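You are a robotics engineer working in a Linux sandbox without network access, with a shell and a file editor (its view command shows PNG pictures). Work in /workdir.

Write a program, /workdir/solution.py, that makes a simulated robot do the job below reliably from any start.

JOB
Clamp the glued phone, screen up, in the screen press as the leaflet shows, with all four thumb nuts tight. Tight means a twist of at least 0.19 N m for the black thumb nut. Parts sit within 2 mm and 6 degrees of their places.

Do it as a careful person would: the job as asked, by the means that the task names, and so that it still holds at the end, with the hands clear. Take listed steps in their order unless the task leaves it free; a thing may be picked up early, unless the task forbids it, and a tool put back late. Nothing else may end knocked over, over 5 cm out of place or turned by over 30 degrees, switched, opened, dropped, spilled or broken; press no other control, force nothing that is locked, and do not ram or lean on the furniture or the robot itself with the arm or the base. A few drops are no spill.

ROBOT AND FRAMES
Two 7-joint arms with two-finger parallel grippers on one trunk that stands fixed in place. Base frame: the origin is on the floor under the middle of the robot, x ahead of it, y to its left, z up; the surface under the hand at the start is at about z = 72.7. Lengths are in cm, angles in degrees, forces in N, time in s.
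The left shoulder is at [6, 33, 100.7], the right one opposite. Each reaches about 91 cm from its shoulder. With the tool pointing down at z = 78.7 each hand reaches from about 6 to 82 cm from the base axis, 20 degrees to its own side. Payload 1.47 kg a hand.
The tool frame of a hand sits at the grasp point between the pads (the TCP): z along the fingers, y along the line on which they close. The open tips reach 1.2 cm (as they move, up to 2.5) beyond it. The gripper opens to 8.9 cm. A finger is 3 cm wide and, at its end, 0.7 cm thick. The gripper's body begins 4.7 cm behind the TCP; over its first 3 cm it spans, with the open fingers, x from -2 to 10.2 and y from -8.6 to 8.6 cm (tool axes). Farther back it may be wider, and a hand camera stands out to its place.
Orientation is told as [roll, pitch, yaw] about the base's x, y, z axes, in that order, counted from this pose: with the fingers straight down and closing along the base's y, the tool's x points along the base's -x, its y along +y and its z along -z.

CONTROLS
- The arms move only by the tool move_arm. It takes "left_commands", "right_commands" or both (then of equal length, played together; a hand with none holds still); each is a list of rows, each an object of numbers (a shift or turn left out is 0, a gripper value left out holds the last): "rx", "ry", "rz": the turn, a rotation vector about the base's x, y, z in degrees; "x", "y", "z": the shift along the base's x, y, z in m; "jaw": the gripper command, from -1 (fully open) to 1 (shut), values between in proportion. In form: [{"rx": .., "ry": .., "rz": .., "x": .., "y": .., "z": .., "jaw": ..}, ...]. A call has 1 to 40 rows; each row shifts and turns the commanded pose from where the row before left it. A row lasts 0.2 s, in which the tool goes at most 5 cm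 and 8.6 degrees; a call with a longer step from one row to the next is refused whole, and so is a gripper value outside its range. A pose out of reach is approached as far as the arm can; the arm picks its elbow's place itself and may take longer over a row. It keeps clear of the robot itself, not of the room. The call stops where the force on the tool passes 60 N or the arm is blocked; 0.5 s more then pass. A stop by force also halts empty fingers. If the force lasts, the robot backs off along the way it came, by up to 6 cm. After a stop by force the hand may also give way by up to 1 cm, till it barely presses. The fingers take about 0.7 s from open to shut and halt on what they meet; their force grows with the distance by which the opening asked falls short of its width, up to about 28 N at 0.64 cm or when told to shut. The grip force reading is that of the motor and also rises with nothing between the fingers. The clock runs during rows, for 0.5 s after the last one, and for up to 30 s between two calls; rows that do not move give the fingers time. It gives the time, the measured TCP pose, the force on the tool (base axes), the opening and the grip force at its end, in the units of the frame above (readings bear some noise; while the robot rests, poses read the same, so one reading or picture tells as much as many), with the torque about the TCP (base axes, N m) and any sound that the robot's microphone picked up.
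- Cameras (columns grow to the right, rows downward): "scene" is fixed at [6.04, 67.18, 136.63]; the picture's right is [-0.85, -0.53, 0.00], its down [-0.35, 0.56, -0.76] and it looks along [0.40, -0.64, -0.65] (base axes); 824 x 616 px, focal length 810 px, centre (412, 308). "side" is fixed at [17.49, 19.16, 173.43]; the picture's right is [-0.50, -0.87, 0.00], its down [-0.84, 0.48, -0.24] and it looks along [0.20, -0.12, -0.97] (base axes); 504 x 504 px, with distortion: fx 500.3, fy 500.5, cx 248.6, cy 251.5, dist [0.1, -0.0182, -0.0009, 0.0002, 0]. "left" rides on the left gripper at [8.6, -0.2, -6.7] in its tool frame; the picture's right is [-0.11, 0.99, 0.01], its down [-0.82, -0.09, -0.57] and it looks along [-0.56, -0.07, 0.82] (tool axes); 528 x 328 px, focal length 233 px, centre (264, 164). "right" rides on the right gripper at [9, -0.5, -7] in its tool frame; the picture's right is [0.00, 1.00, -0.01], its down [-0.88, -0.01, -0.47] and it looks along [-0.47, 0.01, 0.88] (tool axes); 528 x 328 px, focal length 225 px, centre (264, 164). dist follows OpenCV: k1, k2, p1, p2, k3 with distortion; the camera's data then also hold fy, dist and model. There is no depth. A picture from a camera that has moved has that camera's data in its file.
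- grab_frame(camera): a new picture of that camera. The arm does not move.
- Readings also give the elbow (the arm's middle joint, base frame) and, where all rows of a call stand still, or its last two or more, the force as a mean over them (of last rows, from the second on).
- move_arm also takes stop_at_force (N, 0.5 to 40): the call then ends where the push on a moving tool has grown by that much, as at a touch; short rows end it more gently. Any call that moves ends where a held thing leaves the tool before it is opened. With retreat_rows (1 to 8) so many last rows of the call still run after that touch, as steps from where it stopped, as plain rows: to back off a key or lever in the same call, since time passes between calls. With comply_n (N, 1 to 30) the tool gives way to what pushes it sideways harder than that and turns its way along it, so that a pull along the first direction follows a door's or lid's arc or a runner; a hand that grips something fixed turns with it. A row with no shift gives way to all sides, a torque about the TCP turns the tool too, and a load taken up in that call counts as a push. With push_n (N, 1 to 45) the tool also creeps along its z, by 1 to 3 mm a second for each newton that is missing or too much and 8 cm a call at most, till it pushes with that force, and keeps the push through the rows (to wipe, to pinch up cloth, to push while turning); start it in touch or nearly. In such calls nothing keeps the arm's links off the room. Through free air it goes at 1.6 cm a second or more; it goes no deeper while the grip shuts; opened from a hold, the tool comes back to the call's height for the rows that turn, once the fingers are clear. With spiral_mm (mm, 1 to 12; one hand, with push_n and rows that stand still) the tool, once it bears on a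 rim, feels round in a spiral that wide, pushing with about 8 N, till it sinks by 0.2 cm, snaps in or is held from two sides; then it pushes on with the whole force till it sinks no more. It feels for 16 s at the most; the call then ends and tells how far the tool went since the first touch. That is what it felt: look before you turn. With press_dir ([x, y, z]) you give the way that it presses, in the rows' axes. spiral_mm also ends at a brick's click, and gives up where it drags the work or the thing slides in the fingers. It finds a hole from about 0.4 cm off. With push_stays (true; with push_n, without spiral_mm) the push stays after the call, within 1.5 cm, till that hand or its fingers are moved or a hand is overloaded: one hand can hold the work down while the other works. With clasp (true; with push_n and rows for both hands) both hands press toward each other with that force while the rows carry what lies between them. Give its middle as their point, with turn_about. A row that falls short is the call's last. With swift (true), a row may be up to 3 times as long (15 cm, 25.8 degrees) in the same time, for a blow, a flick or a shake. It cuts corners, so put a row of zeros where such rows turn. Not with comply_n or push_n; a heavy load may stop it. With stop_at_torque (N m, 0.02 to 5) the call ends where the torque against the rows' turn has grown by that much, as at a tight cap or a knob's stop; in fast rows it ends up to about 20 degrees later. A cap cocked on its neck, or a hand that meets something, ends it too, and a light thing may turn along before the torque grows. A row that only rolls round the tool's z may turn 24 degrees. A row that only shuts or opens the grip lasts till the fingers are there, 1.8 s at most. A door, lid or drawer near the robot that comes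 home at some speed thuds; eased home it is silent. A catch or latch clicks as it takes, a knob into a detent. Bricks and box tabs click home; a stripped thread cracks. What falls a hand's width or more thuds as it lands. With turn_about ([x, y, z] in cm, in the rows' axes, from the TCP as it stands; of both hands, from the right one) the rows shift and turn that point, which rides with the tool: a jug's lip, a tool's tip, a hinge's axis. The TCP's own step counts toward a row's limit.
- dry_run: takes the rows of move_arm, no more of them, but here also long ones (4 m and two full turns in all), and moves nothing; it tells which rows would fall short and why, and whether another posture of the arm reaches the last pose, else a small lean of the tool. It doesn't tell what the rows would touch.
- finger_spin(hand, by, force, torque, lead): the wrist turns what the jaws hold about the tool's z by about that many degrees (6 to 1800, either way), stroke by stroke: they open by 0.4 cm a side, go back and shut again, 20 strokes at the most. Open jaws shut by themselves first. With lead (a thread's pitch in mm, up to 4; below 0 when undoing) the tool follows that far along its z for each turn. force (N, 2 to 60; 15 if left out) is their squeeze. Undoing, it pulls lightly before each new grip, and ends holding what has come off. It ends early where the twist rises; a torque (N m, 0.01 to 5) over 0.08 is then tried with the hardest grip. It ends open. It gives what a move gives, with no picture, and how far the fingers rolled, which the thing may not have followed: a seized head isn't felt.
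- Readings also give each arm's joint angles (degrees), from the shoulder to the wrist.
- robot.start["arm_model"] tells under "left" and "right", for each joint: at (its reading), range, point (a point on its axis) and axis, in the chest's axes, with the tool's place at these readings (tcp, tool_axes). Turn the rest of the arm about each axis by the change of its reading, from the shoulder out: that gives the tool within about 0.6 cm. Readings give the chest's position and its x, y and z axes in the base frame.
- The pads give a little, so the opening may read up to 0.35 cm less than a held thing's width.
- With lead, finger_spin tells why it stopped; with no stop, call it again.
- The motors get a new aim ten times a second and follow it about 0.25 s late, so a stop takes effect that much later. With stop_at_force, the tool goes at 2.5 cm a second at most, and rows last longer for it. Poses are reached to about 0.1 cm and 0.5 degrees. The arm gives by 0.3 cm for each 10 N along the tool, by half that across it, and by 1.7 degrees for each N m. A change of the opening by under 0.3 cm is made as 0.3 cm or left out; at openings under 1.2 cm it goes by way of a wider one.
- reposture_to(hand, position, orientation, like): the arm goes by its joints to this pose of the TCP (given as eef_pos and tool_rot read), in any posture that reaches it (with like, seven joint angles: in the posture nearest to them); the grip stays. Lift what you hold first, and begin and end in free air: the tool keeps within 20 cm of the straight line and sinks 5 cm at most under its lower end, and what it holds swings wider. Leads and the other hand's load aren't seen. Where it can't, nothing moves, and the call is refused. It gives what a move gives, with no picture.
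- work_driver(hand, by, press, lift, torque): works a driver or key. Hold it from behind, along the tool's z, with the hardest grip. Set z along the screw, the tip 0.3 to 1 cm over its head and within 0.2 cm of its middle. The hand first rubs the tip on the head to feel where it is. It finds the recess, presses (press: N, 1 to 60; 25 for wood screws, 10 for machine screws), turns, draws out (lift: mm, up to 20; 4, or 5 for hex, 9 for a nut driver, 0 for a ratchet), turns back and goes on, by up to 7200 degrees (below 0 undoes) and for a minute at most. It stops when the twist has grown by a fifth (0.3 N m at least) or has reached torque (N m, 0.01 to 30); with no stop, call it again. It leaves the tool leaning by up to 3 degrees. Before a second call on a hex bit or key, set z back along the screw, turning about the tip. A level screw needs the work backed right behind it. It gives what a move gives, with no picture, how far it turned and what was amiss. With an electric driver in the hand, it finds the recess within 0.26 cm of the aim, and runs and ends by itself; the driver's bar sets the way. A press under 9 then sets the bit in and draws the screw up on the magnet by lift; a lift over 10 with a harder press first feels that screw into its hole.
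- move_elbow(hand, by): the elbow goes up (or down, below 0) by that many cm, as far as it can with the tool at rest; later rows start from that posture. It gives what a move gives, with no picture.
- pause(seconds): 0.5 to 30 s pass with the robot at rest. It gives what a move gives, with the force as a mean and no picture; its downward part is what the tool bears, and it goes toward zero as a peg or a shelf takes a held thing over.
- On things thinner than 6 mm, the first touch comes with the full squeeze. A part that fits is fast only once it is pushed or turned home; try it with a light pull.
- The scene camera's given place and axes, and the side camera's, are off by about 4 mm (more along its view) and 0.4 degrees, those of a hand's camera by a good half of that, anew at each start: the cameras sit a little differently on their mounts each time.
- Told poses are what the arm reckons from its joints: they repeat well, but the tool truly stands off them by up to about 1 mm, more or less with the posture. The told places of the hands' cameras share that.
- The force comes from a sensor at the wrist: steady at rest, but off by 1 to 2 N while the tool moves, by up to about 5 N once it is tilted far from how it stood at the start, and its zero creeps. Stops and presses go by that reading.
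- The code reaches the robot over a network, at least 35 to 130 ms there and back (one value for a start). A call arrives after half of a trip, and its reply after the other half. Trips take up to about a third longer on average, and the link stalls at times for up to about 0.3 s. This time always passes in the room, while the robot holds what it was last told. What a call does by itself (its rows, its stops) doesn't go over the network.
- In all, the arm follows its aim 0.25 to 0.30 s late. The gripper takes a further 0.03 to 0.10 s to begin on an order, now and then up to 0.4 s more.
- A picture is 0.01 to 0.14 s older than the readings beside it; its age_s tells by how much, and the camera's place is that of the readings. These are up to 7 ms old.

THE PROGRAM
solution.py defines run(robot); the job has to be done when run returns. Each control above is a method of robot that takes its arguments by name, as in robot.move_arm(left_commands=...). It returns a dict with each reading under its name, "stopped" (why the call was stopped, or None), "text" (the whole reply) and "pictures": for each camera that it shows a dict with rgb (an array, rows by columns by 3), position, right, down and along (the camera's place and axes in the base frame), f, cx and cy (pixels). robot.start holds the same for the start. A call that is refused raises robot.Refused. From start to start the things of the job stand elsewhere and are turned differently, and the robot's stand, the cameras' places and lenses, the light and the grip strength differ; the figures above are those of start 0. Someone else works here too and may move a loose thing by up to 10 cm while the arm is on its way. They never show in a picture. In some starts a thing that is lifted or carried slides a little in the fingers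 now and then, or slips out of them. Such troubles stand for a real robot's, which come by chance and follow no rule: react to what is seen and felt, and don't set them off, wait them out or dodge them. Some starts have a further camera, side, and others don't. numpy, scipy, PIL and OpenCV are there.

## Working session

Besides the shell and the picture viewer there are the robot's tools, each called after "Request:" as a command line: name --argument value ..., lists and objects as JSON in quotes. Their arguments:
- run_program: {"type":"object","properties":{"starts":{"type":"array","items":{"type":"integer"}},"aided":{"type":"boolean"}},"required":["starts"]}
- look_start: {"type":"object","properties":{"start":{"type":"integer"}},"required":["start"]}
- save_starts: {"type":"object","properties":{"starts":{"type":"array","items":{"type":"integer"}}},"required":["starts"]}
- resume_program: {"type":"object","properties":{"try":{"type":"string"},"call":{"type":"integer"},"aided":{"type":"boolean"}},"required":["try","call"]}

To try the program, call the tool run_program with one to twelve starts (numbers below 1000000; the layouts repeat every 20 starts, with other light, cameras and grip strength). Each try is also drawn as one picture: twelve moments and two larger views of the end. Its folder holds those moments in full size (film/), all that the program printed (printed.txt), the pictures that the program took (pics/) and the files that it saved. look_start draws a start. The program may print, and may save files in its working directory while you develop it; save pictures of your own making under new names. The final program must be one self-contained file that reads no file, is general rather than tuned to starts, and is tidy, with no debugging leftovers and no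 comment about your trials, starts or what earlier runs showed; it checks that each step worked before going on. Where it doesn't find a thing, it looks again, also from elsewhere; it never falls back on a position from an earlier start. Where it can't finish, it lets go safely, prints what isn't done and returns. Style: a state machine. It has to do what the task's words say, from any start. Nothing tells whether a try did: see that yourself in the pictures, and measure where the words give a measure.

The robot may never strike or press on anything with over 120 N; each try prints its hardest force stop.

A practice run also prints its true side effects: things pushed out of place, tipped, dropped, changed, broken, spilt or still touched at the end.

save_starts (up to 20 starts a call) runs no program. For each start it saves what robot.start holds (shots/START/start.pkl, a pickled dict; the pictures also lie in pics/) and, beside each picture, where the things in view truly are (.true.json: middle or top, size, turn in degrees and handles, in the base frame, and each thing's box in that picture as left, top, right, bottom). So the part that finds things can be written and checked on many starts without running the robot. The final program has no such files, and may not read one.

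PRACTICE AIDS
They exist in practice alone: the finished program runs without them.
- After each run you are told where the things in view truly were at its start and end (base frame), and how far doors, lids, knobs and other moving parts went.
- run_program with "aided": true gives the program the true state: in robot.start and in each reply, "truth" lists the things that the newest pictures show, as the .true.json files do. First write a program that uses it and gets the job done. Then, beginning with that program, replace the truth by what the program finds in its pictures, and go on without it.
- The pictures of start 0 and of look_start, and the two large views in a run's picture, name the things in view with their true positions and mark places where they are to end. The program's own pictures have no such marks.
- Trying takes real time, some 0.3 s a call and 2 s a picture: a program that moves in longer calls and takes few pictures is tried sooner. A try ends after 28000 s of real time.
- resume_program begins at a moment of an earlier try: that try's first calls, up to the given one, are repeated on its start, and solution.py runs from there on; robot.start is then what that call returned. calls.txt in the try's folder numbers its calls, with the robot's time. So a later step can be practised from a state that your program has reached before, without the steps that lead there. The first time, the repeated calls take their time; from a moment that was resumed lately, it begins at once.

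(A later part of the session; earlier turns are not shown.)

```bash
cd /workdir && cat src/p7_job.py
```

```text
# ---------------------------------------------------------------- the job

MAX_SETBACKS = 8  # in a row
MAX_SETBACKS = 4  #DBG
SEATED, TIGHT, TWIST = 0.14, 0.22, 0.28  # N m: a nut has met its washer; is surely tight; the aim


class State(Enum):
    SURVEY = auto()
    GAUGE = auto()
    CHOOSE = auto()
    SEARCH = auto()
    PICK = auto()
    SET_ASIDE = auto()
    INSERT = auto()
    PRESS_HOME = auto()
    STRAIGHTEN = auto()
    TIGHTEN = auto()
    CHECK = auto()
    RECOVER = auto()
    FINISH = auto()
    END = auto()


class Job:
    """A state machine: each state is the method of its name, which gives the next state."""

    def __init__(self, robot):
        self.robot = robot
        self.state = State.SURVEY
        self.arms = [Arm(robot, "left"), Arm(robot, "right")]
        self.arm = self.arms[0]  # the one at work; the other rests
        self.bench = self.move = None
        self.held = None  # the pose of the part in the hand, in the tool frame
        self.perched = False  # whether a dowel was felt to stand on its hole's rim
        self.slack = []  # the nuts on the studs that are yet to be proved tight
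        self.setbacks = 0  # since the last step that worked
        self.misses = 0  # grips tried since a part last got anywhere

    def run(self):
        while self.state is not State.END:
            name = self.state.name.lower()
            log("STATE", self.state.name, self.arm.readings.get("t"), time.strftime("%H:%M:%S")); checkpoint(self, self.state)  #DBG
            try:
                self.state = getattr(self, name)()
            except (Setback, self.robot.Refused, ValueError, LookupError, cv2.error) as trouble:
                print(f"{name}: {str(trouble)[:100]}")
                log("SETBACK", trouble, "" if isinstance(trouble, Setback) else __import__("traceback").format_exc())  #DBG
                self.setbacks += 1
                if self.state is State.FINISH:
                    self.state = State.END
                else:
                    self.state = State.RECOVER if self.setbacks < MAX_SETBACKS else State.FINISH

    # ------------------------------------------------------------ means

    def aloft(self, pose):
        """The pose, raised till hand and part pass over the studs."""
        height = 15.0 if self.held is not None and self.move.part.kind == "pad" else 10.5
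        return shifted(Z * max(0, self.bench.kit[2, 3] + height - pose[2, 3])) @ pose

    def route(self, arm, start, goal):
        """Poses from the start to above the goal, over the kit and clear of the leaflet."""
        for back in (0, 7, 14):
            stops = [start, self.aloft(start), self.aloft(goal)]
            if back:
                stops[2:2] = [shifted(-X * back) @ stop for stop in stops[1:]]
            poses = [pose for a, b in zip(stops, stops[1:]) for pose in arm.between(a, b)]
            gaps = [gap_to(HAND_BOXES, carry(inverse(pose), self.bench.leaflet)) for pose in poses]
            if min(gaps) > min(2.0, gaps[0] - 0.1, gaps[-1] - 0.1):
                break
        return poses

    def travel(self, goal, width=None):
        stopped = self.arm.follow(self.route(self.arm, self.arm.pose, goal), width)
        self.arrive(self.aloft(goal), stopped)
        self.arm.tuck_elbow()

    def approach(self, goal, width=None):
        """Go straight to a pose among the things, with nothing to be touched on the way."""
        self.arrive(goal, self.arm.go(goal, width, step=0.4, stop_at_force=5))

    def arrive(self, goal, stopped):
        pose = self.arm.pose
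        if stopped or distance(pose, goal) > 0.6 or np.linalg.norm(turn_between(pose, goal)) > 3:
            log("short", place_of(pose), place_of(goal), turn_between(pose, goal), self.arm.read("joint angles"))  #DBG
            raise Setback(stopped or "the hand fell short")

    def use(self, arm):
        """Work with this arm. The one at work goes to rest if it's the other, or its wrist is flipped."""
        if arm is not self.arm or arm.read("joint angles")[5] < 0:
            self.travel(self.arm.home)
            self.arm.unwind()
            self.arm = arm

    def look(self):
        return self.bench.balance(self.arm.look())

    def overview(self, arm, offset=0.0):
        """Pictures of this arm's half of the bench, from above."""
        self.use(arm)
        views = []
        for x, y in ((-7, 6), (-7, 28), (8, 26), (8, 4)):
            camera = place_of(self.bench.at(x + offset, (y + offset) * arm.side, 27))
            camera[1] = arm.side * max(arm.side * camera[1], -12)
            poses = [tool_pose(camera + X * dx, yaw, lean) @ shifted([-9, 0, 7]) for dx in (0, 4, -4, 8, -8)
                     for lean in (22, 12, 32, 0) for yaw in (180, 180 - 35 * arm.side)]
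            pose = next((pose for pose in poses if Planner.strain(arm, pose) < 2.0), None)
            if pose is not None:
                self.travel(pose, FULL_OPEN)
                views.append(self.look())
        return views

    def sight_press(self, view, near, part):
        """Find the press anew behind a part, the most exactly about a place; tells if it's seen."""
        bench = self.bench
        view = view.behind([(bench.shapes[other.kind], other.pose, 0.15 if other is part else 0.05)
                            for other in bench.fitted + bench.loose + [part]])
        for doubt, enough in ((1, 0.7), (3, 0.5)):
            found = fit(bench.press, bench.base, [view], np.array([0.25, 0.25, 0]) * doubt,
                        (0.15, 0.15, 0.8 * doubt), pivot=place_of(near))
            log("press", carry(found.pose @ inverse(bench.base), place_of(near)) - place_of(near), turn_between(bench.base, found.pose), found.score, round(found.length))  #DBG
            if found.score > enough:
                spot = carry(inverse(bench.base), place_of(near))
                bench.move_press(level(carry(found.pose, spot), yaw_of(found.pose)) @ shifted(-spot))
                return True
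        return False

    def sight_held(self, view):
        """Measure how the part sits in the fingers, where it may have slid."""
        tool, kind = self.arm.pose, self.move.part.kind
        shape, guess = self.bench.shapes[kind], tool @ self.held
        if not self.has(kind):
            raise Setback(f"the {kind} has left the fingers")
        if kind == "pad":
            return self.sight_pad(view)
        if kind == "mould":  # it gives in the grip
            shape = shape.scaled([1, self.arm.width / (WIDTHS[kind] * self.bench.scale), 1])
        slide = (0.5, 0.04, 0.3), (0.5, 3 if kind in ROUND else 6, 0.7)
        still, slid = (fit(shape, guess, [view], *doubts, kind, 0.005, tool[:3, :3], carry(tool, Z * 2))
                       for doubts in ((0.04, 0.4), slide))
        before, after = (view.project(carry(pose, shape.cloud))[:, 1] for pose in (guess, slid.pose))
        log("held", *[x for f in (still, slid) for x in ((place_of(f.pose) - place_of(guess)) @ tool[:3, :3], turn_between(guess, f.pose) @ tool[:3, :3], f.score)])  #DBG
        if max(still.score, slid.score) < 0.45 and kind not in ROUND:
            raise Setback(f"the {kind} is not seen in the fingers")
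        if slid.score > max(still.score + 0.12, 0.6) and np.abs(after - before).mean() > 1.8:
            log("SLID", np.abs(after - before).mean())  #DBG
            self.held = inverse(tool) @ slid.pose
        elif kind not in ROUND and still.score > 0.6:
            self.held = inverse(tool) @ still.pose

    def sight_pad(self, view):
        """The pad bends: only the hole in its short end tells how far it has slid."""
        guess, end = self.arm.pose @ self.held, copy.copy(self.bench.shapes["pad"])
        hole = np.sign(self.held[0, 0]) * HOLES[0][0] * self.bench.scale * X
        end.edges = end.edges[np.abs(end.edges[:, 0] - hole[0]) < 1.2]
        found = fit(end, shifted(-Z * 0.3) @ guess, [view], (0.4, 0.05, 0.4), (0, 8, 0.3), "pad",
                    axes=guess[:3, :3], pivot=carry(guess, hole))
        slid = (carry(inverse(guess) @ found.pose, hole) - hole)[0]
        log("pad end", carry(inverse(guess) @ found.pose, hole) - hole, turn_between(guess, found.pose) @ guess[:3, :3], found.score)  #DBG
        if found.score < 0.6:
            raise Setback("the pad is not seen in the fingers")
        if abs(slid) > 0.3:
            self.held = self.held @ shifted(X * slid)

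    def tool_for(self, goal):
        """The tool's pose that brings the held part to a pose."""
        part = self.arm.pose @ self.held
        turn = (swing_between(part[:3, 2], goal[:3, 2]) if self.move.part.kind in ROUND
                else turn_between(part, goal))
        return shifted(place_of(goal) - place_of(part)) @ turned(turn, place_of(part)) @ self.arm.pose

    def line_up(self, goal, height):
        """Bring the held part so high above its goal; gives the tool's pose for the goal."""
        bench, arm = self.bench, self.arm
        on_press = inverse(bench.base) @ goal
        for _ in range(4):
            view = self.look()
            self.sight_held(view)
            if distance(goal, bench.base) < 10:
                if not self.sight_press(view, goal, Part(self.move.part.kind, arm.pose @ self.held)):
                    raise Setback("the press is not where it was seen")
                goal = bench.base @ on_press
            tool = self.tool_for(goal)
            if np.linalg.norm(turn_between(tool, self.move.place)) > 20:
                raise Setback(f"the {self.move.part.kind} has turned in the fingers")
            above = shifted(Z * height) @ tool
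            if distance(above, arm.pose) < 0.4 and np.linalg.norm(turn_between(above, arm.pose)) < 2:
                break
            self.approach(shifted(Z * max(0, arm.above(above) - 1)) @ above)
            self.approach(above)
        return tool

    def hover(self, tool):
        """Each move ends a little off: repeat till the part is exactly over its goal."""
        arm, kind = self.arm, self.move.part.kind
        leeway = [0.6, 0.6, 5 if kind in ROUND else 0.4 if kind == "pad" else 0.15]
        for _ in range(8):
            if (np.abs(turn_between(arm.pose, tool)) < leeway).all():
                break
            self.approach(shifted(Z * 0.3) @ tool @ turned(Z * 1.5))
            self.approach(tool)
        aim = place_of(tool @ self.held)
        for height in (0, 0.25) * 4:
            self.approach(shifted(aim + Z * height - place_of(arm.pose @ self.held)) @ arm.pose)
            if np.linalg.norm((aim - place_of(arm.pose @ self.held))[:2]) < 0.03:
                break

    def drape(self, tool):
        """Lay the pad's long, hanging end beyond its dowel; draw it on with the short end raised."""
        pad = tool @ self.held
        back = -np.sign(self.held[0, 0]) * pad[:3, 0]
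        for out, up, pitch in ((3.2, 5.5, 0), (3.0, 1.4, 0), (2.0, 1.3, 15), (0.3, 1.0, 15), (0.1, 0.6, 0)):
            raised = turned(np.cross(Z, back) * pitch, place_of(pad) - 1.2 * back) @ tool
            self.approach(shifted(back * out + Z * up) @ raised)

    def lower(self, tool, depth):
        """Bring the held part down, from so high over its seat; at a rim, feel for the way in."""
        arm, kind = self.arm, self.move.part.kind
        def note(n): log(n, place_of(arm.pose @ self.held) - place_of(tool @ self.held), turn_between(tool, arm.pose), "depth", depth, arm.read("force"), arm.readings["t"])  #DBG
        rings = dict(mould=[0.08], plate=[0.08], phone=[0.07, 0.14]).get(kind, [])
        for nudge in np.vstack([0 * X] + [compass(6) * radius for radius in rings]):
            if nudge.any():
                arm.shift(Z * 0.5)
            self.hover(shifted(nudge + Z * (depth + 0.3)) @ tool)
            arm.bear_down(3, 2.0)
            note("entry")  #DBG
            if arm.above(tool) < depth - 0.2:
                break
            arm.picture()  #DBG
        else:
            arm.bear_down(10, 0.6, spiral_mm=3)
            note("spiral")  #DBG
        enough = dict(pad=0.35, nut=THREAD + 0.3).get(kind, 0.25)
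        if arm.above(tool) > enough - 0.1:
            arm.bear_down(5, 1.6 + 0.8 * arm.above(tool), comply_n=2)
            note("sunk")  #DBG
        if kind in ("sleeve", "plate", "washer", "nut") and arm.above(tool) > enough - 0.05:
            arm.bear_down(10, 0.6, spiral_mm=2)  # it has caught on a stud
            note("ledge")  #DBG
        if arm.above(tool) > enough:
            arm.picture()  #DBG
            raise Setback(f"the {kind} did not go down")

    def sound(self, tool, depth):
        """Feel beside the hole how far the dowel sticks out; gives the tool's pose that seats it."""
        arm, goal = self.arm, tool @ self.held
        beside = shifted(1.5 * unit((place_of(self.bench.base) - place_of(goal)) * [1, 1, 0]) + Z * depth) @ tool
        self.approach(shifted(Z * 0.8) @ beside)
        if not arm.feel(shifted(-Z) @ beside, 3, 0.06):
            raise Setback("the dowel met nothing")
        longer = arm.above(beside)
        log("sound", longer, arm.read("force"))  #DBG
        sight = carry(arm.pose, HAND_BOXES[0, :3]) - carry(arm.pose @ self.held, Z)
        way = sight / sight[2] if abs(longer) > 0.12 else Z  # pictures miss only what lies along this
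        self.held = inverse(arm.pose) @ shifted(-way * longer) @ arm.pose @ self.held
        arm.shift(Z * 0.4)
        return self.tool_for(goal)

    def work_in(self, tool, depth):
        """Start the dowel in its hole, and bring it as far down as the fingers can."""
        arm, tool = self.arm, self.sound(tool, depth)
        def note(n, *a): log(n, place_of(arm.pose @ self.held) - place_of(tool @ self.held) - Z * depth, turn_between(tool, arm.pose), arm.read("force"), *a)  #DBG
        self.hover(shifted(Z * (depth + 0.3)) @ tool)
        arm.bear_down(3, 2.0)
        note("first", depth)  #DBG
        for search in ({}, dict(spiral_mm=6 if self.setbacks else 3)):
            arm.bear_down(9, 0.6 if search else 2.0, **search)
            note("spiral" if search else "entry")  #DBG
            self.twist(tool, depth)
            if arm.above(tool) < depth - 0.2:
                return
        raise Setback("the dowel did not find its hole")

    def twist(self, tool, depth):
        """Turn a dowel that binds, under a light push: at some turn it slides home."""
        arm, axis = self.arm, place_of(self.arm.pose @ self.held)
        planner = Planner(self.bench, self.arms, "dowel")
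        angles = planner.swivel(arm, shifted(-Z * arm.above(self.move.place)) @ arm.pose, axis)
        angle = 0
        for aim in angles:
            if arm.above(tool) < 0.12:
                break
            shares = spread(0, 1, NOTCH / abs(aim - angle))[1:]
            arm.bear_down(7, 1.0, [turned(Z * (aim - angle) * share, axis) @ arm.pose for share in shares])
            angle = aim
            log("turn", place_of(arm.pose @ self.held) - place_of(tool @ self.held) - Z * depth, turn_between(tool, arm.pose), arm.read("force"), aim, len(angles))  #DBG
< truncated lines 288-395 >
...= "pad" else 0.62) and distance(found.pose, seat) < leeway:
                return True
        return False

    # ------------------------------------------------------------ states

    def survey(self):
        """Calibrate the cameras, and find the kit, the leaflet and the table."""
        for arm in self.arms:
            way = place_of(arm.home) - 7 * arm.side * Y - place_of(arm.pose)
            arm.follow([shifted(way * s) @ arm.pose for s in spread(0, 1, 4 / (1 + np.linalg.norm(way)))[1:]])
        for arm in self.arms:
            arm.unwind()
        views = []
        for arm in self.arms:
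            shots = []
            for x, y, lean, width in ((56, 26, 25, FULL_OPEN), (58, 8, 30, 1.2), (50, 2, 15, 4.0), (46, 16, 10, 6.5)):
                arm.go(tool_pose([x, y * arm.side, 103], 180, lean), width)
                shots.append((arm.picture(), arm.pose, arm.width))
            arm.go(arm.home)
            arm.unwind()
            arm.calibrate(shots)
            views += [arm.view_of(*shot) for shot in shots]
        bench = Bench.find(views)
        if bench is None or not bench.find_leaflet([bench.balance(view) for view in views][1::4]):
            raise Setback("the press or its leaflet is not to be seen")
        log("bench", place_of(bench.kit), yaw_of(bench.kit), bench.scale)  #DBG
        bench.find_table(views)
        self.bench = bench
        return State.GAUGE

    def gauge(self):
        """Each hand feels how high the press is and sees it from close by; then they agree."""
        bench, fits = self.bench, {}
        for arm in self.arms:
            ways = [way for way in self.touches(place_of(bench.at(-2, 3.5 * arm.side, 0)), [arm]) if way[0] < 6]
            if not ways:
                continue
            kit, views = shifted(Z * self.touch(ways, 3)) @ bench.kit, []
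            for way in ([0, 0, 7], [-2, 0, 5]):
                self.travel(shifted(way) @ arm.pose)
                arm.set_width(FULL_OPEN)
                views.append(self.look())
            fits[arm] = fit(bench.press, kit, views, (0.3, 0.3, 0), (0.2, 0.2, 0.5), stretch=0.02, pivot=place_of(kit))
            log("gauge", arm.name, place_of(fits[arm].pose), yaw_of(fits[arm].pose), fits[arm].scale, fits[arm].score)  #DBG
        if min((found.score for found in fits.values()), default=0) < 0.6:
            raise Setback("the press is not where it was seen")
        *place, yaw, scale = np.mean([[*place_of(found.pose), yaw_of(found.pose), found.scale]
                                      for found in fits.values()], axis=0)
        for arm, found in fits.items():
            arm.offset = arm.offset + place - place_of(found.pose)
        bench.kit = bench.base = level(place, yaw)
        bench.set_scale(bench.scale * scale)
        bench.gauged = True
        return State.SEARCH

    def search(self):
        """Look over the whole bench, each time from other places."""
        offset = (0, -4, 4)[self.setbacks % 3]
        arms = sorted(self.arms, key=lambda arm: arm is not self.arm)
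        views = [view for arm in arms for view in self.overview(arm, offset)]
        self.bench.find_press(views)
        self.bench.take_stock(views)
        return State.CHOOSE

    def choose(self):
        """Decide which part goes next, with which hand and grip."""
        kind = self.bench.due
        if self.slack or kind is None:
            return State.TIGHTEN if self.slack else State.FINISH
        planner = Planner(self.bench, self.arms, kind)
        parts = [part for part in self.bench.loose if part.kind == kind]
        for part in parts:
            if self.bench.seat_of(part) is not None and not self.perched:
                self.move = Move(part, seat=self.bench.seat_of(part))
                return State.PRESS_HOME if kind == "dowel" else State.CHECK
        chance = np.random.default_rng(self.setbacks)  # after setbacks, other ways get their turn

        def rank(move):
            return move.cost + 0.3 * (move.arm is not self.arm) + chance.uniform(0, 2 * max(self.setbacks - 1, 0))

        for relays in np.roll(range(3), -(self.misses // 3)):  # a grip that keeps failing is left
            moves = [move for part in parts for move in planner.moves(part, relays)]
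            for move in sorted(moves, key=rank)[:8]:
                self.use(move.arm)
                poses = (self.route(move.arm, move.arm.pose, move.pick) + [move.pick] * 3
                         + self.route(move.arm, move.pick, move.place) + [move.place])
                if move.arm.can_follow(poses):
                    self.move = move
                    log("MOVE", kind, move.arm.name, move.cost, "relays", relays, self.bench.middle(move.part), "yaw/lean", np.array([tool_yaw(move.pick) % 360, np.degrees(np.arcsin(move.pick[2, 0])), tool_yaw(move.place) % 360, np.degrees(np.arcsin(move.place[2, 0]))]).round(), "seat", move.seat)  #DBG
                    return State.PICK
        raise Setback(f"no {kind} is within reach" if parts else f"no {kind} is to be seen")

    def pick(self):
        """Measure the part from close by, grip it and lift it."""
        arm, bench, move = self.arm, self.bench, self.move
        part, width = move.part, WIDTHS[move.part.kind] * bench.scale
        grasp = move.grip.tool
        part.pose = move.pick @ inverse(grasp)  # the one of its like poses that the grip is made for
        self.perched, self.misses = False, self.misses + 1
        for share in (1, 0.5, 0):  # a hand that is to lean back looks from as upright as it can
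            upright = turned(Y * share * max(0, -tool_lean(move.pick)))
            lookout = shifted(Z * 3) @ move.pick @ upright
            if tool_lean(move.pick) > -3 or arm.can_follow(self.route(arm, arm.pose, lookout) + [lookout]):
                break
        self.travel(lookout, min(width + 3, FULL_OPEN))
        views = []
        for doubt, height in ((2.0, 3.0), (0.7, None)):
            views.append(self.look())
            seen = bench.measure(part, bench.blind(part.kind, views), doubt)
            latest = bench.measure(seen, bench.blind(part.kind, views[-1:]), 0.3)
            log("seen", bench.middle(seen) - bench.middle(part), tilt_of(seen.pose), np.array(seen.detail), bench.middle(latest) - bench.middle(seen), latest.quality)  #DBG
            if latest.quality < dict(phone=0.65, pad=0.5, washer=0.3).get(part.kind, 0.4):
                raise Setback(f"the {part.kind} is not where it was seen")
            part.pose = seen.pose
            if height:
                self.approach(shifted(Z * height) @ part.pose @ grasp @ upright)
        tool = self.reach_down(part.pose @ grasp, part.kind)
        if not self.grip(part.kind):
            raise Setback(f"the fingers did not get the {part.kind}")
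        log("grip", arm.width - width, arm.read("grip_force"), arm.read("force"))  #DBG
        move.pick = arm.pose
        miss = inverse(arm.pose) @ tool  # across the pads, the grip has made up for it
        self.held = (shifted(place_of(miss) * [1, 0, 1]) @ turned(Y * turn_between(np.eye(4), miss))
                     @ inverse(grasp))
        bench.loose.remove(part)
        if arm.shift(Z * 1.5, 0.4) or not self.has(part.kind):
            raise Setback(f"the {part.kind} did not come up")
        return State.SET_ASIDE if move.seat is None else State.INSERT

    def set_aside(self):
        """Put the part down where it can be taken with another grip or hand."""
        move = self.move
        self.travel(move.place)
        self.put_down(self.line_up(move.goal, 1.2))
        self.bench.loose.append(Part(move.part.kind, move.goal))
        self.arm.shift(Z * 3)
        self.misses = 0
        return State.CHOOSE

    def insert(self):
        """Carry the part to its seat, lower it there and let go."""
        move, kind = self.move, self.move.part.kind
        self.travel(move.place)
        depth = self.bench.entry(kind) - move.goal[2, 3]
        tool = self.line_up(move.goal, depth + (5.5 if kind == "pad" else 0.8))
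        if kind == "pad":
            self.drape(shifted(Z * depth) @ tool)
        (self.work_in if kind == "dowel" else self.lower)(tool, depth)
        self.release(kind)
        self.arm.shift(Z * 3, 1.0)
        return State.PRESS_HOME if kind in ("dowel", "pad") else State.CHECK

    def press_home(self):
        """Feel that a dowel is down, or that both come through the pad; else press till it's so."""
        bench, kind = self.bench, self.move.part.kind
        pressed = False
        if kind == "dowel" and distance(self.arm.pose, seat := bench.seat(kind, self.move.seat)) < 10:
            self.sight_press(self.look(), seat, Part(kind, seat))  # it may have been dragged
        for number in [self.move.seat] if kind == "dowel" else range(len(HOLES)):
            ways = self.touches(carry(bench.seat("dowel", number), Z * HEIGHTS["dowel"] * bench.scale))
            height = self.touch(ways, 4)
            self.perched = kind == "dowel" and height > HOLE_DEPTH - 0.2
            for enough, force in ((0.1, 25), (0.12, 45), (0.2, 45)) if kind == "dowel" else ((0.35, 8),):
                if height < enough or self.perched:
                    break
                self.arm.bear_down(force, 5, **dict(comply_n=1) if kind == "dowel" else dict(spiral_mm=4))
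                self.arm.bear_down(1, 2.5, comply_n=1)
                self.arm.shift(Z * 1.2)
                height, pressed = self.touch(ways, 4), True
            if not -0.22 < height < (0.22 if kind == "dowel" else 0.35):
                raise Setback(f"the {kind} is not home")
        return State.STRAIGHTEN if pressed and kind == "dowel" else State.CHECK

    def straighten(self):
        """A tight dowel keeps any lean that it got: pinch it upright from two directions."""
        bench, seat = self.bench, self.move.seat
        dowel = Part("dowel", bench.seat("dowel", seat))
        arm, *tools = Planner(bench, self.arms, "dowel").pinches(dowel, self.arm)
        self.use(arm)
        for grasp in inverse(dowel.pose) @ tools:
            self.travel(dowel.pose @ grasp, WIDTHS["dowel"] + PLAY)
            self.approach(shifted(Z * 3) @ dowel.pose @ grasp)
            self.sight_press(self.look(), dowel.pose, dowel)
            self.approach(bench.seat("dowel", seat) @ grasp)
            if not self.grip("dowel"):
                raise Setback("the dowel is not in its hole")
            log("pinch", round(tool_yaw(arm.pose)), arm.width, arm.read("force"))  #DBG
            self.release("dowel")
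            arm.shift(Z * 3, 1.0)
        arm.picture()  #DBG
        return State.CHECK

    def check(self):
        """Count the part as fitted if it is seen in its place; a dowel has been felt there."""
        bench, move = self.bench, self.move
        kind = move.part.kind
        part = Part(kind, bench.seat(kind, move.seat), seat=move.seat)
        if not (kind == "dowel" or (self.shows(part, THREAD, 0.5) if kind == "nut" else self.shows(part))):
            raise Setback(f"the {kind} is not seen in its place")
        bench.fitted.append(part)
        bench.move_press(bench.base)
        if kind == "nut":  # after the last one, the others are tried once more
            nuts = [other for other in bench.fitted if other.kind == kind]
            self.slack = [part] if bench.due else nuts[::-1]
        self.setbacks = self.misses = 0
        return State.CHOOSE

    def tighten(self):
        """Run a nut down stroke by stroke, till it stands against the full twist."""
        nut = self.slack[0]
        for arm, stroke in Planner(self.bench, self.arms, "nut").strokes(nut, self.arm):
            self.use(arm)
            if arm.can_follow(self.route(arm, arm.pose, stroke[0]) + stroke):
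                break
        else:
            raise Setback("a nut is out of reach")
        self.travel(stroke[0], WIDTHS["nut"] * self.bench.scale + PLAY)
        self.approach(stroke[0])
        angle, seated, passes = NOTCH * (len(stroke) - 1), nut.snug, 0
        drift = np.zeros(3)  # where the stud is felt to be, from where it was seen
        for _ in range(6 + int(1.6 * 360 * THREAD / PITCH / angle)):
            axis = place_of(nut.pose) + drift
            zero, push = arm.twist_about(axis), -arm.read("force")
            if not self.grip("nut"):
                self.slack.remove(nut)
                self.bench.fitted.remove(nut)
                raise Setback("the nut is not on its stud")
            push += arm.read("force")
            if seated:
                twist = self.wring(axis, zero)
                seated, passes = twist > SEATED, passes + (twist >= TIGHT)
                if twist >= TWIST or passes == 2:  # else the pads slip before that
                    break
            else:
                nut.run += PITCH * angle / 360
                seated = bool(self.sweep(angle, axis, nut.run < 0.96 * THREAD, stop_at_torque=SEATED))
                log("stroke", place_of(arm.pose) - place_of(stroke[-1]), round(tool_yaw(arm.pose) % 360), push, arm.read("force"), drift[:2], arm.readings["t"])  #DBG
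            push += arm.read("force")
            self.release("nut")
            drift += GIVE * (push - arm.read("force")) / 2 * [1, 1, 0]
            back = NOTCH * np.argmin([np.linalg.norm(turn_between(arm.pose, tool)) for tool in stroke])
            start = shifted(drift) @ stroke[0]
            self.arrive(start, self.sweep(-back, axis, True, [start]))
        else:
            raise Setback("the nut does not get tight")
        self.release("nut")
        arm.shift(Z * 2, 1.0)
        if not (nut.snug or self.shows(nut)):
            raise Setback("the nut is not down on its washer")
        nut.snug = True
        self.slack.remove(nut)
        self.setbacks = 0
        return State.CHOOSE

    def recover(self):
        """Try once more with a part that is still held; else empty the hand and look again."""
        if self.bench is None:
            return State.SURVEY
        if (self.held is not None and self.move.seat is not None and self.setbacks % 2
                and self.has(self.move.part.kind) and self.rise()):
            return State.INSERT
        self.empty_hand()
        return State.SEARCH if self.bench.gauged else State.SURVEY

    def finish(self):
        """Tell what is left undone, and take the hands away."""
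        if self.bench is None:
            print("Not done: the press was not found, so nothing is fitted.")
            return State.END
        undone = [f"{len(seats)} x {kind} to fit" for kind in ORDER if (seats := self.bench.free_seats(kind))]
        undone += [f"{len(self.slack)} x nut to prove tight"] * bool(self.slack)
        print(f"Not done: {', '.join(undone)}." if undone else "The phone is clamped.")
        self.empty_hand()
        self.travel(self.arm.home)
        return State.END


def run(robot):
    robot = Counted(robot)  #DBG
    if RESUME: return resume(robot)  #DBG
    Job(robot).run()
```

```bash
cd /workdir && sed -n 286,398p src/p7_job.py
```

```text
            angle = aim
            log("turn", place_of(arm.pose @ self.held) - place_of(tool @ self.held) - Z * depth, turn_between(tool, arm.pose), arm.read("force"), aim, len(angles))  #DBG

    def touches(self, point, arms=None):
        return Planner(self.bench, arms or self.arms, "dowel").touches(point, self.arm)

    def touch(self, ways, force):
        """Feel for a point with shut fingertips; gives how far above it they met something."""
        arm, tool = cheapest(ways)
        self.use(arm)
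        if distance(arm.pose, tool) > 4 or arm.width > 0.2:
            self.travel(tool)
            arm.set_width(0)
        self.approach(shifted(Z * 1.3) @ tool)
        if not arm.feel(shifted(-Z * 1.3) @ tool, force, 0.08):
            raise Setback("the fingertips met nothing")
        log("touch", arm.name, place_of(arm.pose) - place_of(tool), tool_yaw(tool), np.degrees(np.arcsin(tool[2, 0])))  #DBG
        return arm.above(tool)

    def grip(self, kind):
        """Shut the fingers on a part; tells whether they have it."""
        self.arm.set_width(WIDTHS[kind] * self.bench.scale - (0.6 if kind in SOFT else 0.8))
        return self.has(kind)

    def has(self, kind):
        """Whether the opening suits a held part; soft ones give so much that it takes a look too."""
        squeeze = WIDTHS[kind] * self.bench.scale - self.arm.width
        return not self.arm.lost and -0.25 < squeeze < (1.0 if kind in SOFT else 0.4)

    def reach_down(self, tool, kind):
        """Lower the open fingers round a part; gives the pose that suits it, by feel if it lies flat."""
        arm, width = self.arm, WIDTHS[kind] * self.bench.scale
        tips = carry(tool, corners_of(finger_boxes(width)))
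        flat = kind in ROUND and (tips[:, 2] - self.bench.ground(tips)).min() < SKIN + 0.15
        self.approach(shifted(Z * 2.5) @ tool, width + PLAY)
        met = arm.feel(shifted(Z * 0.3 * flat) @ tool, 4, 0.25)
        if flat and not met:
            arm.feel(shifted(-Z * 0.25) @ tool, 3, 0.06)
        log("down", place_of(arm.pose) - place_of(tool), flat)  #DBG
        if distance(arm.pose, tool) > 0.35:
            raise Setback(f"something is in the way of the fingers at the {kind}")
        if flat:
            tool = shifted(Z * arm.above(tool)) @ tool
            arm.shift(Z * 0.1)
        return tool

    def release(self, kind):
        self.arm.set_width(WIDTHS[kind] * self.bench.scale + PLAY - 0.3)
        self.held = None

    def put_down(self, tool):
        """Lower the held part till it rests, at about this pose of the tool, and let go."""
        self.arm.feel(shifted(Z * 0.5) @ tool, 5, 0.4)
        self.arm.feel(shifted(-Z * 0.5) @ tool, 3, 0.06)
        log("put down", place_of(self.arm.pose) - place_of(tool))  #DBG
        self.release(self.move.part.kind)

    def rise(self):
        """Draw the hand straight up; tells whether it came free."""
        return not self.arm.feel(self.aloft(self.arm.pose), 12, 0.5)

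    def empty_hand(self):
        """Put a held part back, or leave it where it sticks, and get the hand clear."""
        arm, move = self.arm, self.move
        if self.held is not None and self.has(move.part.kind) and self.rise():
            arm.follow(self.route(arm, arm.pose, move.pick))
            self.put_down(shifted(-Z * arm.above(move.pick)) @ arm.pose)
        else:
            arm.set_width(arm.width + 1.0)
        self.held = None
        self.rise()

    def sweep(self, angle, axis, fast, then=(), **options):
        """Turn the hand clockwise round a stud, and go on; gives why it was stopped, or None."""
        start = self.arm.pose
        if fast and start[2, 2] < -0.999:  # a mere roll may go in long steps
            poses = [start @ turned(Z * angle * s) for s in spread(0, 1, 22.6 / (abs(angle) + 0.1))]
        else:
            poses = [shifted(-Z * PITCH * angle * s / 360) @ turned(-Z * angle * s, axis) @ start
                     for s in spread(0, 1, 7.6 / (abs(angle) + 0.1))]
        return self.arm.follow(poses[1:] + list(then), **options)

    def wring(self, axis, zero):
        """Turn the gripped nut bit by bit, up to the full twist; gives the most that it bore."""
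        arm, start, twists = self.arm, self.arm.pose, [0.0]
        while twists[-1] < TWIST and turn_between(arm.pose, start)[2] < 44 and len(twists) < 25:
            arm.follow([turned(-Z * np.clip(25 * (TWIST - twists[-1]), 2, 5), axis) @ arm.pose])
            twists.append(arm.twist_about(axis) - zero)
            if "crack" in arm.readings["text"]: log("CRACK")  #DBG
        log("wring", turn_between(start, arm.pose)[2], np.array(twists[1:]), arm.read("force"))  #DBG
        return max(twists)

    def shows(self, part, height=0.0, leeway=0.25):
        """Whether a picture, from here or else from aside, shows a part so high over its seat."""
        bench, kind, start = self.bench, part.kind, self.arm.pose
        if np.linalg.norm((start - part.pose)[:2, 3]) > 4:
            arm, start = cheapest(self.touches(place_of(part.pose) + 5 * Z))
            self.use(arm)
        for way in (0 * X, -4 * X + 3 * Y, -4 * X - 3 * Y):
            self.travel(shifted(way) @ start)
            if kind not in ROUND:
                self.arm.set_width(FULL_OPEN)
            view = self.look()
            if not self.sight_press(view, part.pose, part):
                continue
            seat = shifted(Z * height) @ bench.seat(kind, part.seat)
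            doubt = dict(nut=(0.03, 0.03, 0.3), pad=(0.4, 0.3, 0)).get(kind, (0.2, 0.2, 0))
            found = fit(bench.shapes[kind], seat, [view], doubt, 1.0, kind)
            log("check", kind, place_of(found.pose) - place_of(seat), turn_between(seat, found.pose), found.score, self.arm.readings["t"])  #DBG
            if found.score > (0.78 if kind == "pad" else 0.62) and distance(found.pose, seat) < leeway:
                return True
        return False
```

```bash
cd /workdir && cat src/p6_plan.py
```

```text
# ---------------------------------------------------------------- planning

WIDTHS = dict(dowel=0.75, mould=5.6, phone=5.56, pad=5.4, sleeve=1.7, plate=1.42, washer=2.09,
              nut=2.8)
# Heights of the fingers' lowest corner above a part's underside, the better first.
TIP_HEIGHTS = dict(dowel=(1.1, 1.6), mould=(-0.04,), phone=(0.05, 0.3), pad=(-0.02, 0.15),
                   sleeve=(0.3, 1.0), plate=(1.1,), washer=(-0.35, -0.04), nut=(0.3, 0.85))
PLAY = 1.2  # by so much the fingers open wider than a part
RELAY_COST = 8.0
OVERREACH = 16  # the wrist goes no farther beyond the tray's ends, where the room is unknown
NOTCH = 7.5  # the turn from one pose of a stroke to the next


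@dataclass(eq=False)
class Grip:
    tool: np.ndarray  # the tool's pose in the part's frame
    cost: float
    overhang: float  # how far the fingers reach below the upright part

    @property
    def upright(self):
        """Whether it is a grip from above on the standing part."""
        return self.tool[2, 2] < -0.8


@dataclass
class Move:
    """A part's way from where it lies to its seat, or to a place from where it gets there."""
    part: Part
    cost: float = 0.0
    arm: Arm = None
    grip: Grip = None
    pick: np.ndarray = None  # poses of the tool
    place: np.ndarray = None
    seat: int = None

    @property
    def goal(self):
        return self.place @ inverse(self.grip.tool)


def grips_for(kind, scale):
    tip = tip_reach(WIDTHS[kind] * scale) + SKIN
    top = part_shape(kind).cloud[:, 2].max() * scale

    def by_corner(x, height, lean):
        return tool_pose([x, 0, height], 180, lean) @ shifted([1.5 if lean >= 0 else -1.5, 0, -tip])

    tools = []
    for lean, (rank, low) in itertools.product((0, 10, 20, 30, 45), enumerate(TIP_HEIGHTS[kind])):
        slope = max(np.tan(np.radians(lean)), 0.01)
        tool = by_corner(-min(1.5, 0.4 * (top - low) / slope), low, lean)
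        for along in (0,) if kind in ROUND else (1.2,) if kind == "pad" else (0, -1.2, 1.2):
            tools.append((shifted(X * along) @ tool, lean / 15 + rank + abs(along)))
    if kind == "phone":
        tools += [(turned(Z * 180) @ tool, cost) for tool, cost in tools]
    if kind in ("dowel", "sleeve"):
        # Taken with the hand leaning back, a lying part stands once the hand leans far forward.
        end = (2.2 if kind == "dowel" else 1.75) - top / 2
        for x, lean in ((end, -28), (-1.5, 0), (-0.6, 15), (-0.2, 30)):
            tools.append((inverse(lying(kind, scale)) @ by_corner(x, 0, lean), 2 + abs(lean) / 10))
    corners = [[-1.5, 0, tip], [1.5, 0, tip]]
    return [Grip(tool, cost, max(0, -carry(tool, corners)[:, 2].min())) for tool, cost in tools]


def symmetries(kind):
    spins = [turned(Z * a) for a in range(0, 360, 15 if kind in ROUND else 180)]
    if kind in ("dowel", "sleeve"):
        spins += [turned(X * 180, Z * HEIGHTS[kind] / 2) @ spin for spin in spins]
    return spins[:1] if kind == "phone" else spins


def gap_to(boxes, points):
    """The least distance from boxes to points that are given in the boxes' frame."""
    outside = np.maximum(np.abs(points[:, None] - boxes[:, :3]) - boxes[:, 3:], 0)
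    return np.sqrt((outside ** 2).sum(2).min(initial=100.0))


def corners_of(boxes):
    return (boxes[:, None, :3] + boxes[:, None, 3:] * lattice(*[(-1, 1)] * 3)).reshape(-1, 3)


def cheapest(ways):
    """The way, given as (cost, ...), that costs least."""
    cost, *way = min(ways, key=lambda way: way[0], default=[np.inf])
    if cost == np.inf:
        raise Setback("a place on the press is out of reach")
    return way


class Planner:
    """Chooses hand and grip so that the hand reaches, and stays clear of, everything."""

    def __init__(self, bench, arms, kind):
        self.bench, self.arms, self.kind = bench, arms, kind
        self.grips = grips_for(kind, bench.scale)
        self.width = WIDTHS[kind] * bench.scale

    def crowding(self, tool, obstacles, width=None):
        """What it costs that things are near the hand in this pose; infinite if they touch it.

        The fingers stay at the width that is given, else they open round the part.
        """
        fingers = finger_boxes(self.width, PLAY) if width is None else finger_boxes(width)
        fingers[:, 2] += SKIN
        tips, body = carry(tool, corners_of(fingers)), carry(tool, corners_of(HAND_BOXES))
        local = carry(inverse(tool), obstacles)
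        near = (obstacles[:, 2] > tips[:, 2].min() + 0.08) & (np.abs(local[:, 0]) < 3)
        room = min(gap_to(fingers, local[near]),
                   gap_to(HAND_BOXES, local[obstacles[:, 2] > body[:, 2].min() - 1.5]) - 0.3)
        points = np.vstack([tips + 0.1 * Z, body - 0.4 * Z])
        wrist = carry(inverse(self.bench.kit) @ tool, -Z * HAND_LENGTH)
        if (room < 0.05 or (points[:, 2] < self.bench.ground(points)).any()
                or abs(wrist[1]) > TRAY[3] + OVERREACH):
            return np.inf
        return 4 * max(0, 0.8 - room)

    def holds(self, pose, but, guided=False):
        """For each (arm, grip) that can hold a part in this pose: the cost and the tool's pose.

        A part that is guided may be let go a little above the pose.
        """
        obstacles = self.bench.obstacles(but)
        obstacles = obstacles[np.linalg.norm((obstacles - place_of(pose))[:, :2], axis=1) < 24]
        found = {}
        for grip, spin in itertools.product(self.grips, symmetries(self.kind)):
            tool = shifted(Z * grip.overhang * guided) @ pose @ spin @ grip.tool
            if abs(tool[2, 1]) > 0.25 or tool[2, 2] > -0.4 or tool[2, 0] < -0.52:
                continue
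            costs = {arm: self.strain(arm, tool) for arm in self.arms}
            if min(costs.values()) < np.inf:
                crowding = self.crowding(tool, obstacles)
                for arm, cost in costs.items():
                    if cost + crowding < found.get((arm, grip), (np.inf,))[0]:
                        found[arm, grip] = cost + crowding, tool
        return found

    @staticmethod
    def strain(arm, tool):
        spare, bend, twist = arm.posture(tool)
        across = -arm.side * tool[1, 3]
        if spare < 0.5 or not 12 < bend < 115 or abs(twist) > 166 or across > 26:
            return np.inf
        return ((twist / 130) ** 2 + max(0, abs(twist) - 145) / 8 + max(0, 4 - spare) / 3
                + max(0, 25 - bend) / 8 + max(0, across - 5) / 10)

    def touches(self, point, busy):
        """Ways to put shut fingertips on a point: (cost, arm, the tool's pose)."""
        obstacles, ways = self.bench.obstacles(), []
        beside = np.linalg.norm((obstacles - point)[:, :2], axis=1) > 1.0
        obstacles = obstacles[beside & (obstacles[:, 2] > point[2] + 0.2)]
        for arm, yaw, lean in itertools.product(self.arms, range(60, 301, 20), (0, 10, 20, 30)):
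            tool = tool_pose(point, yaw, lean) @ shifted([min(lean / 14, 1.4), 0, -tip_reach(0) - SKIN])
            tool[2, 3] += (1.5 - min(lean / 14, 1.4)) * np.sin(np.radians(lean))
            cost = self.strain(arm, tool) + lean / 15 + (arm is not busy)
            ways.append((cost + self.crowding(tool, obstacles, 0), arm, tool))
        return [way for way in ways if way[0] < np.inf]

    def swivel(self, arm, tool, axis):
        """Turns about an upright axis that the hand has room for, over a quarter turn at most."""
        obstacles = self.bench.obstacles()

        def free(angle):
            pose = turned(Z * angle, axis) @ tool
            return self.strain(arm, pose) + self.crowding(pose, obstacles, self.width) < 4.5

        less, more = sorted((list(itertools.takewhile(free, side * 2 * NOTCH * np.arange(1, 7)))
                             for side in (-arm.side, arm.side)), key=len)
        return (more + less)[:6]

    def pinches(self, dowel, busy):
        """The best arm, and two of its poses, to pinch a fitted dowel from two directions."""
        obstacles, ways = self.bench.obstacles(dowel), []
        tools = [(grip.cost, dowel.pose @ turned(Z * angle) @ grip.tool)
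                 for grip in self.grips if grip.upright for angle in range(0, 360, 15)]
        for arm in self.arms:
            rated = [(cost + self.strain(arm, tool), tool) for cost, tool in tools]
            rated = [(cost + self.crowding(tool, obstacles), tool) for cost, tool in rated if cost < np.inf]
            ways += [(a[0] + b[0] + 12 * abs(a[1][:, 1] @ b[1][:, 1]) + (arm is not busy), arm, a[1], b[1])
                     for a, b in itertools.combinations(rated, 2)]
        return cheapest(ways)

    def strokes(self, nut, busy):
        """Ways to turn a nut on its stud, the best first: (arm, clockwise poses of the tool)."""
        obstacles, ways = self.bench.obstacles(nut), []
        for arm, grip in itertools.product(self.arms, self.grips[::len(TIP_HEIGHTS["nut"])]):
            tools = [nut.pose @ turned(-Z * angle) @ grip.tool for angle in np.arange(0, 360, NOTCH)]
            first = np.argmax([arm.posture(tool)[2] for tool in tools])
            for free, run in itertools.groupby(tools[first:] + tools[:first], key=lambda tool: (
                    self.strain(arm, tool) < 4.5 and arm.posture(tool)[0] > 1.2
                    and self.crowding(tool, obstacles) < 0.5)):
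                run = list(run)
                if free and len(run) > 5:
                    upright = run[0][2, 2] < -0.999
                    ways.append((len(run) * (1 + upright) * (1 + 0.2 * (arm is busy)), arm, run))
        return [way[1:] for way in sorted(ways, key=lambda way: -way[0])]

    def goals(self, part):
        """For each (arm, grip): the cost, the tool's pose and the number of the best free seat."""
        found = {}
        for number in self.bench.free_seats(self.kind):
            for key, (cost, tool) in self.holds(self.bench.seat(self.kind, number), part, True).items():
                if cost < found.get(key, (np.inf,))[0]:
                    found[key] = cost, tool, number
        return found

    def spots(self, part):
        """Poses in which a part can be set down, to be taken anew."""
        bench, kind = self.bench, self.kind
        places = [(x, y) for x in (-5.5, -8.0, -14.5) for y in (-32, -25, -19, -13, 0, 13, 19, 25)]
        places += [riser[:2] for riser in RISERS]
        rests = [turned(Z * a) for a in range(0, 360 if kind == "phone" else 180, 45)]
        if kind in ("dowel", "sleeve") and tilt_of(part.pose) > 45:
            places = [(0, 0), (-11, 0), (-6.5, 13), (-6.5, 22), (-3.5, -26)] + places[-4:]
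            rests = [rest @ lying(kind, bench.scale) for rest in rests]
            if kind == "dowel":  # by a rim, since the fingers that stand it up reach below it
                for side in (-1, 1):
                    yield bench.on_press(0.7 - PRESS[2], 2.3 * side, 0)
                    yield bench.on_press(0, side * (PRESS[3] - 0.7), 0)
                    for x in (-10, -6, 2):
                        yield bench.at(x, TRAY[1] + side * (TRAY[3] - 0.7), TRAY_TOP)
        elif kind in ROUND:
            rests = rests[:1]
        obstacles, cloud = bench.obstacles(part), bench.shapes[kind].cloud
        box = np.r_[bench.shapes[kind].middle, np.ptp(cloud, axis=0) / 2 + 1.5 * Z][None]
        for (x, y), rest in itertools.product(places, rests):
            pose = bench.at(x, y, 0)
            pose[2, 3] = floor = bench.ground(place_of(pose)[None])[0]
            higher = obstacles[obstacles[:, 2] > floor + 0.05]
            if gap_to(box, carry(inverse(pose @ rest), higher)) > 0.7:
                yield pose @ rest

    def moves(self, part, relays=0):
        """The first moves of the ways that bring a part to a seat with so many stops."""
        goals = self.goals(part)
        stops = [self.holds(spot, part) for spot in self.spots(part)] if relays else []
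        for _ in range(relays):
            onward, goals = goals, {}
            for holds in stops:
                rest = min((cost + key[1].cost + onward[key][0] for key, (cost, _) in holds.items()
                            if key in onward), default=np.inf)
                for key, (cost, tool) in holds.items():
                    if cost + rest + RELAY_COST < goals.get(key, (np.inf,))[0]:
                        goals[key] = cost + rest + RELAY_COST, tool, None
        return [Move(part, cost + grip.cost + goals[arm, grip][0], arm, grip, tool, *goals[arm, grip][1:])
                for (arm, grip), (cost, tool) in self.holds(part.pose, part).items()
                if (arm, grip) in goals]
```

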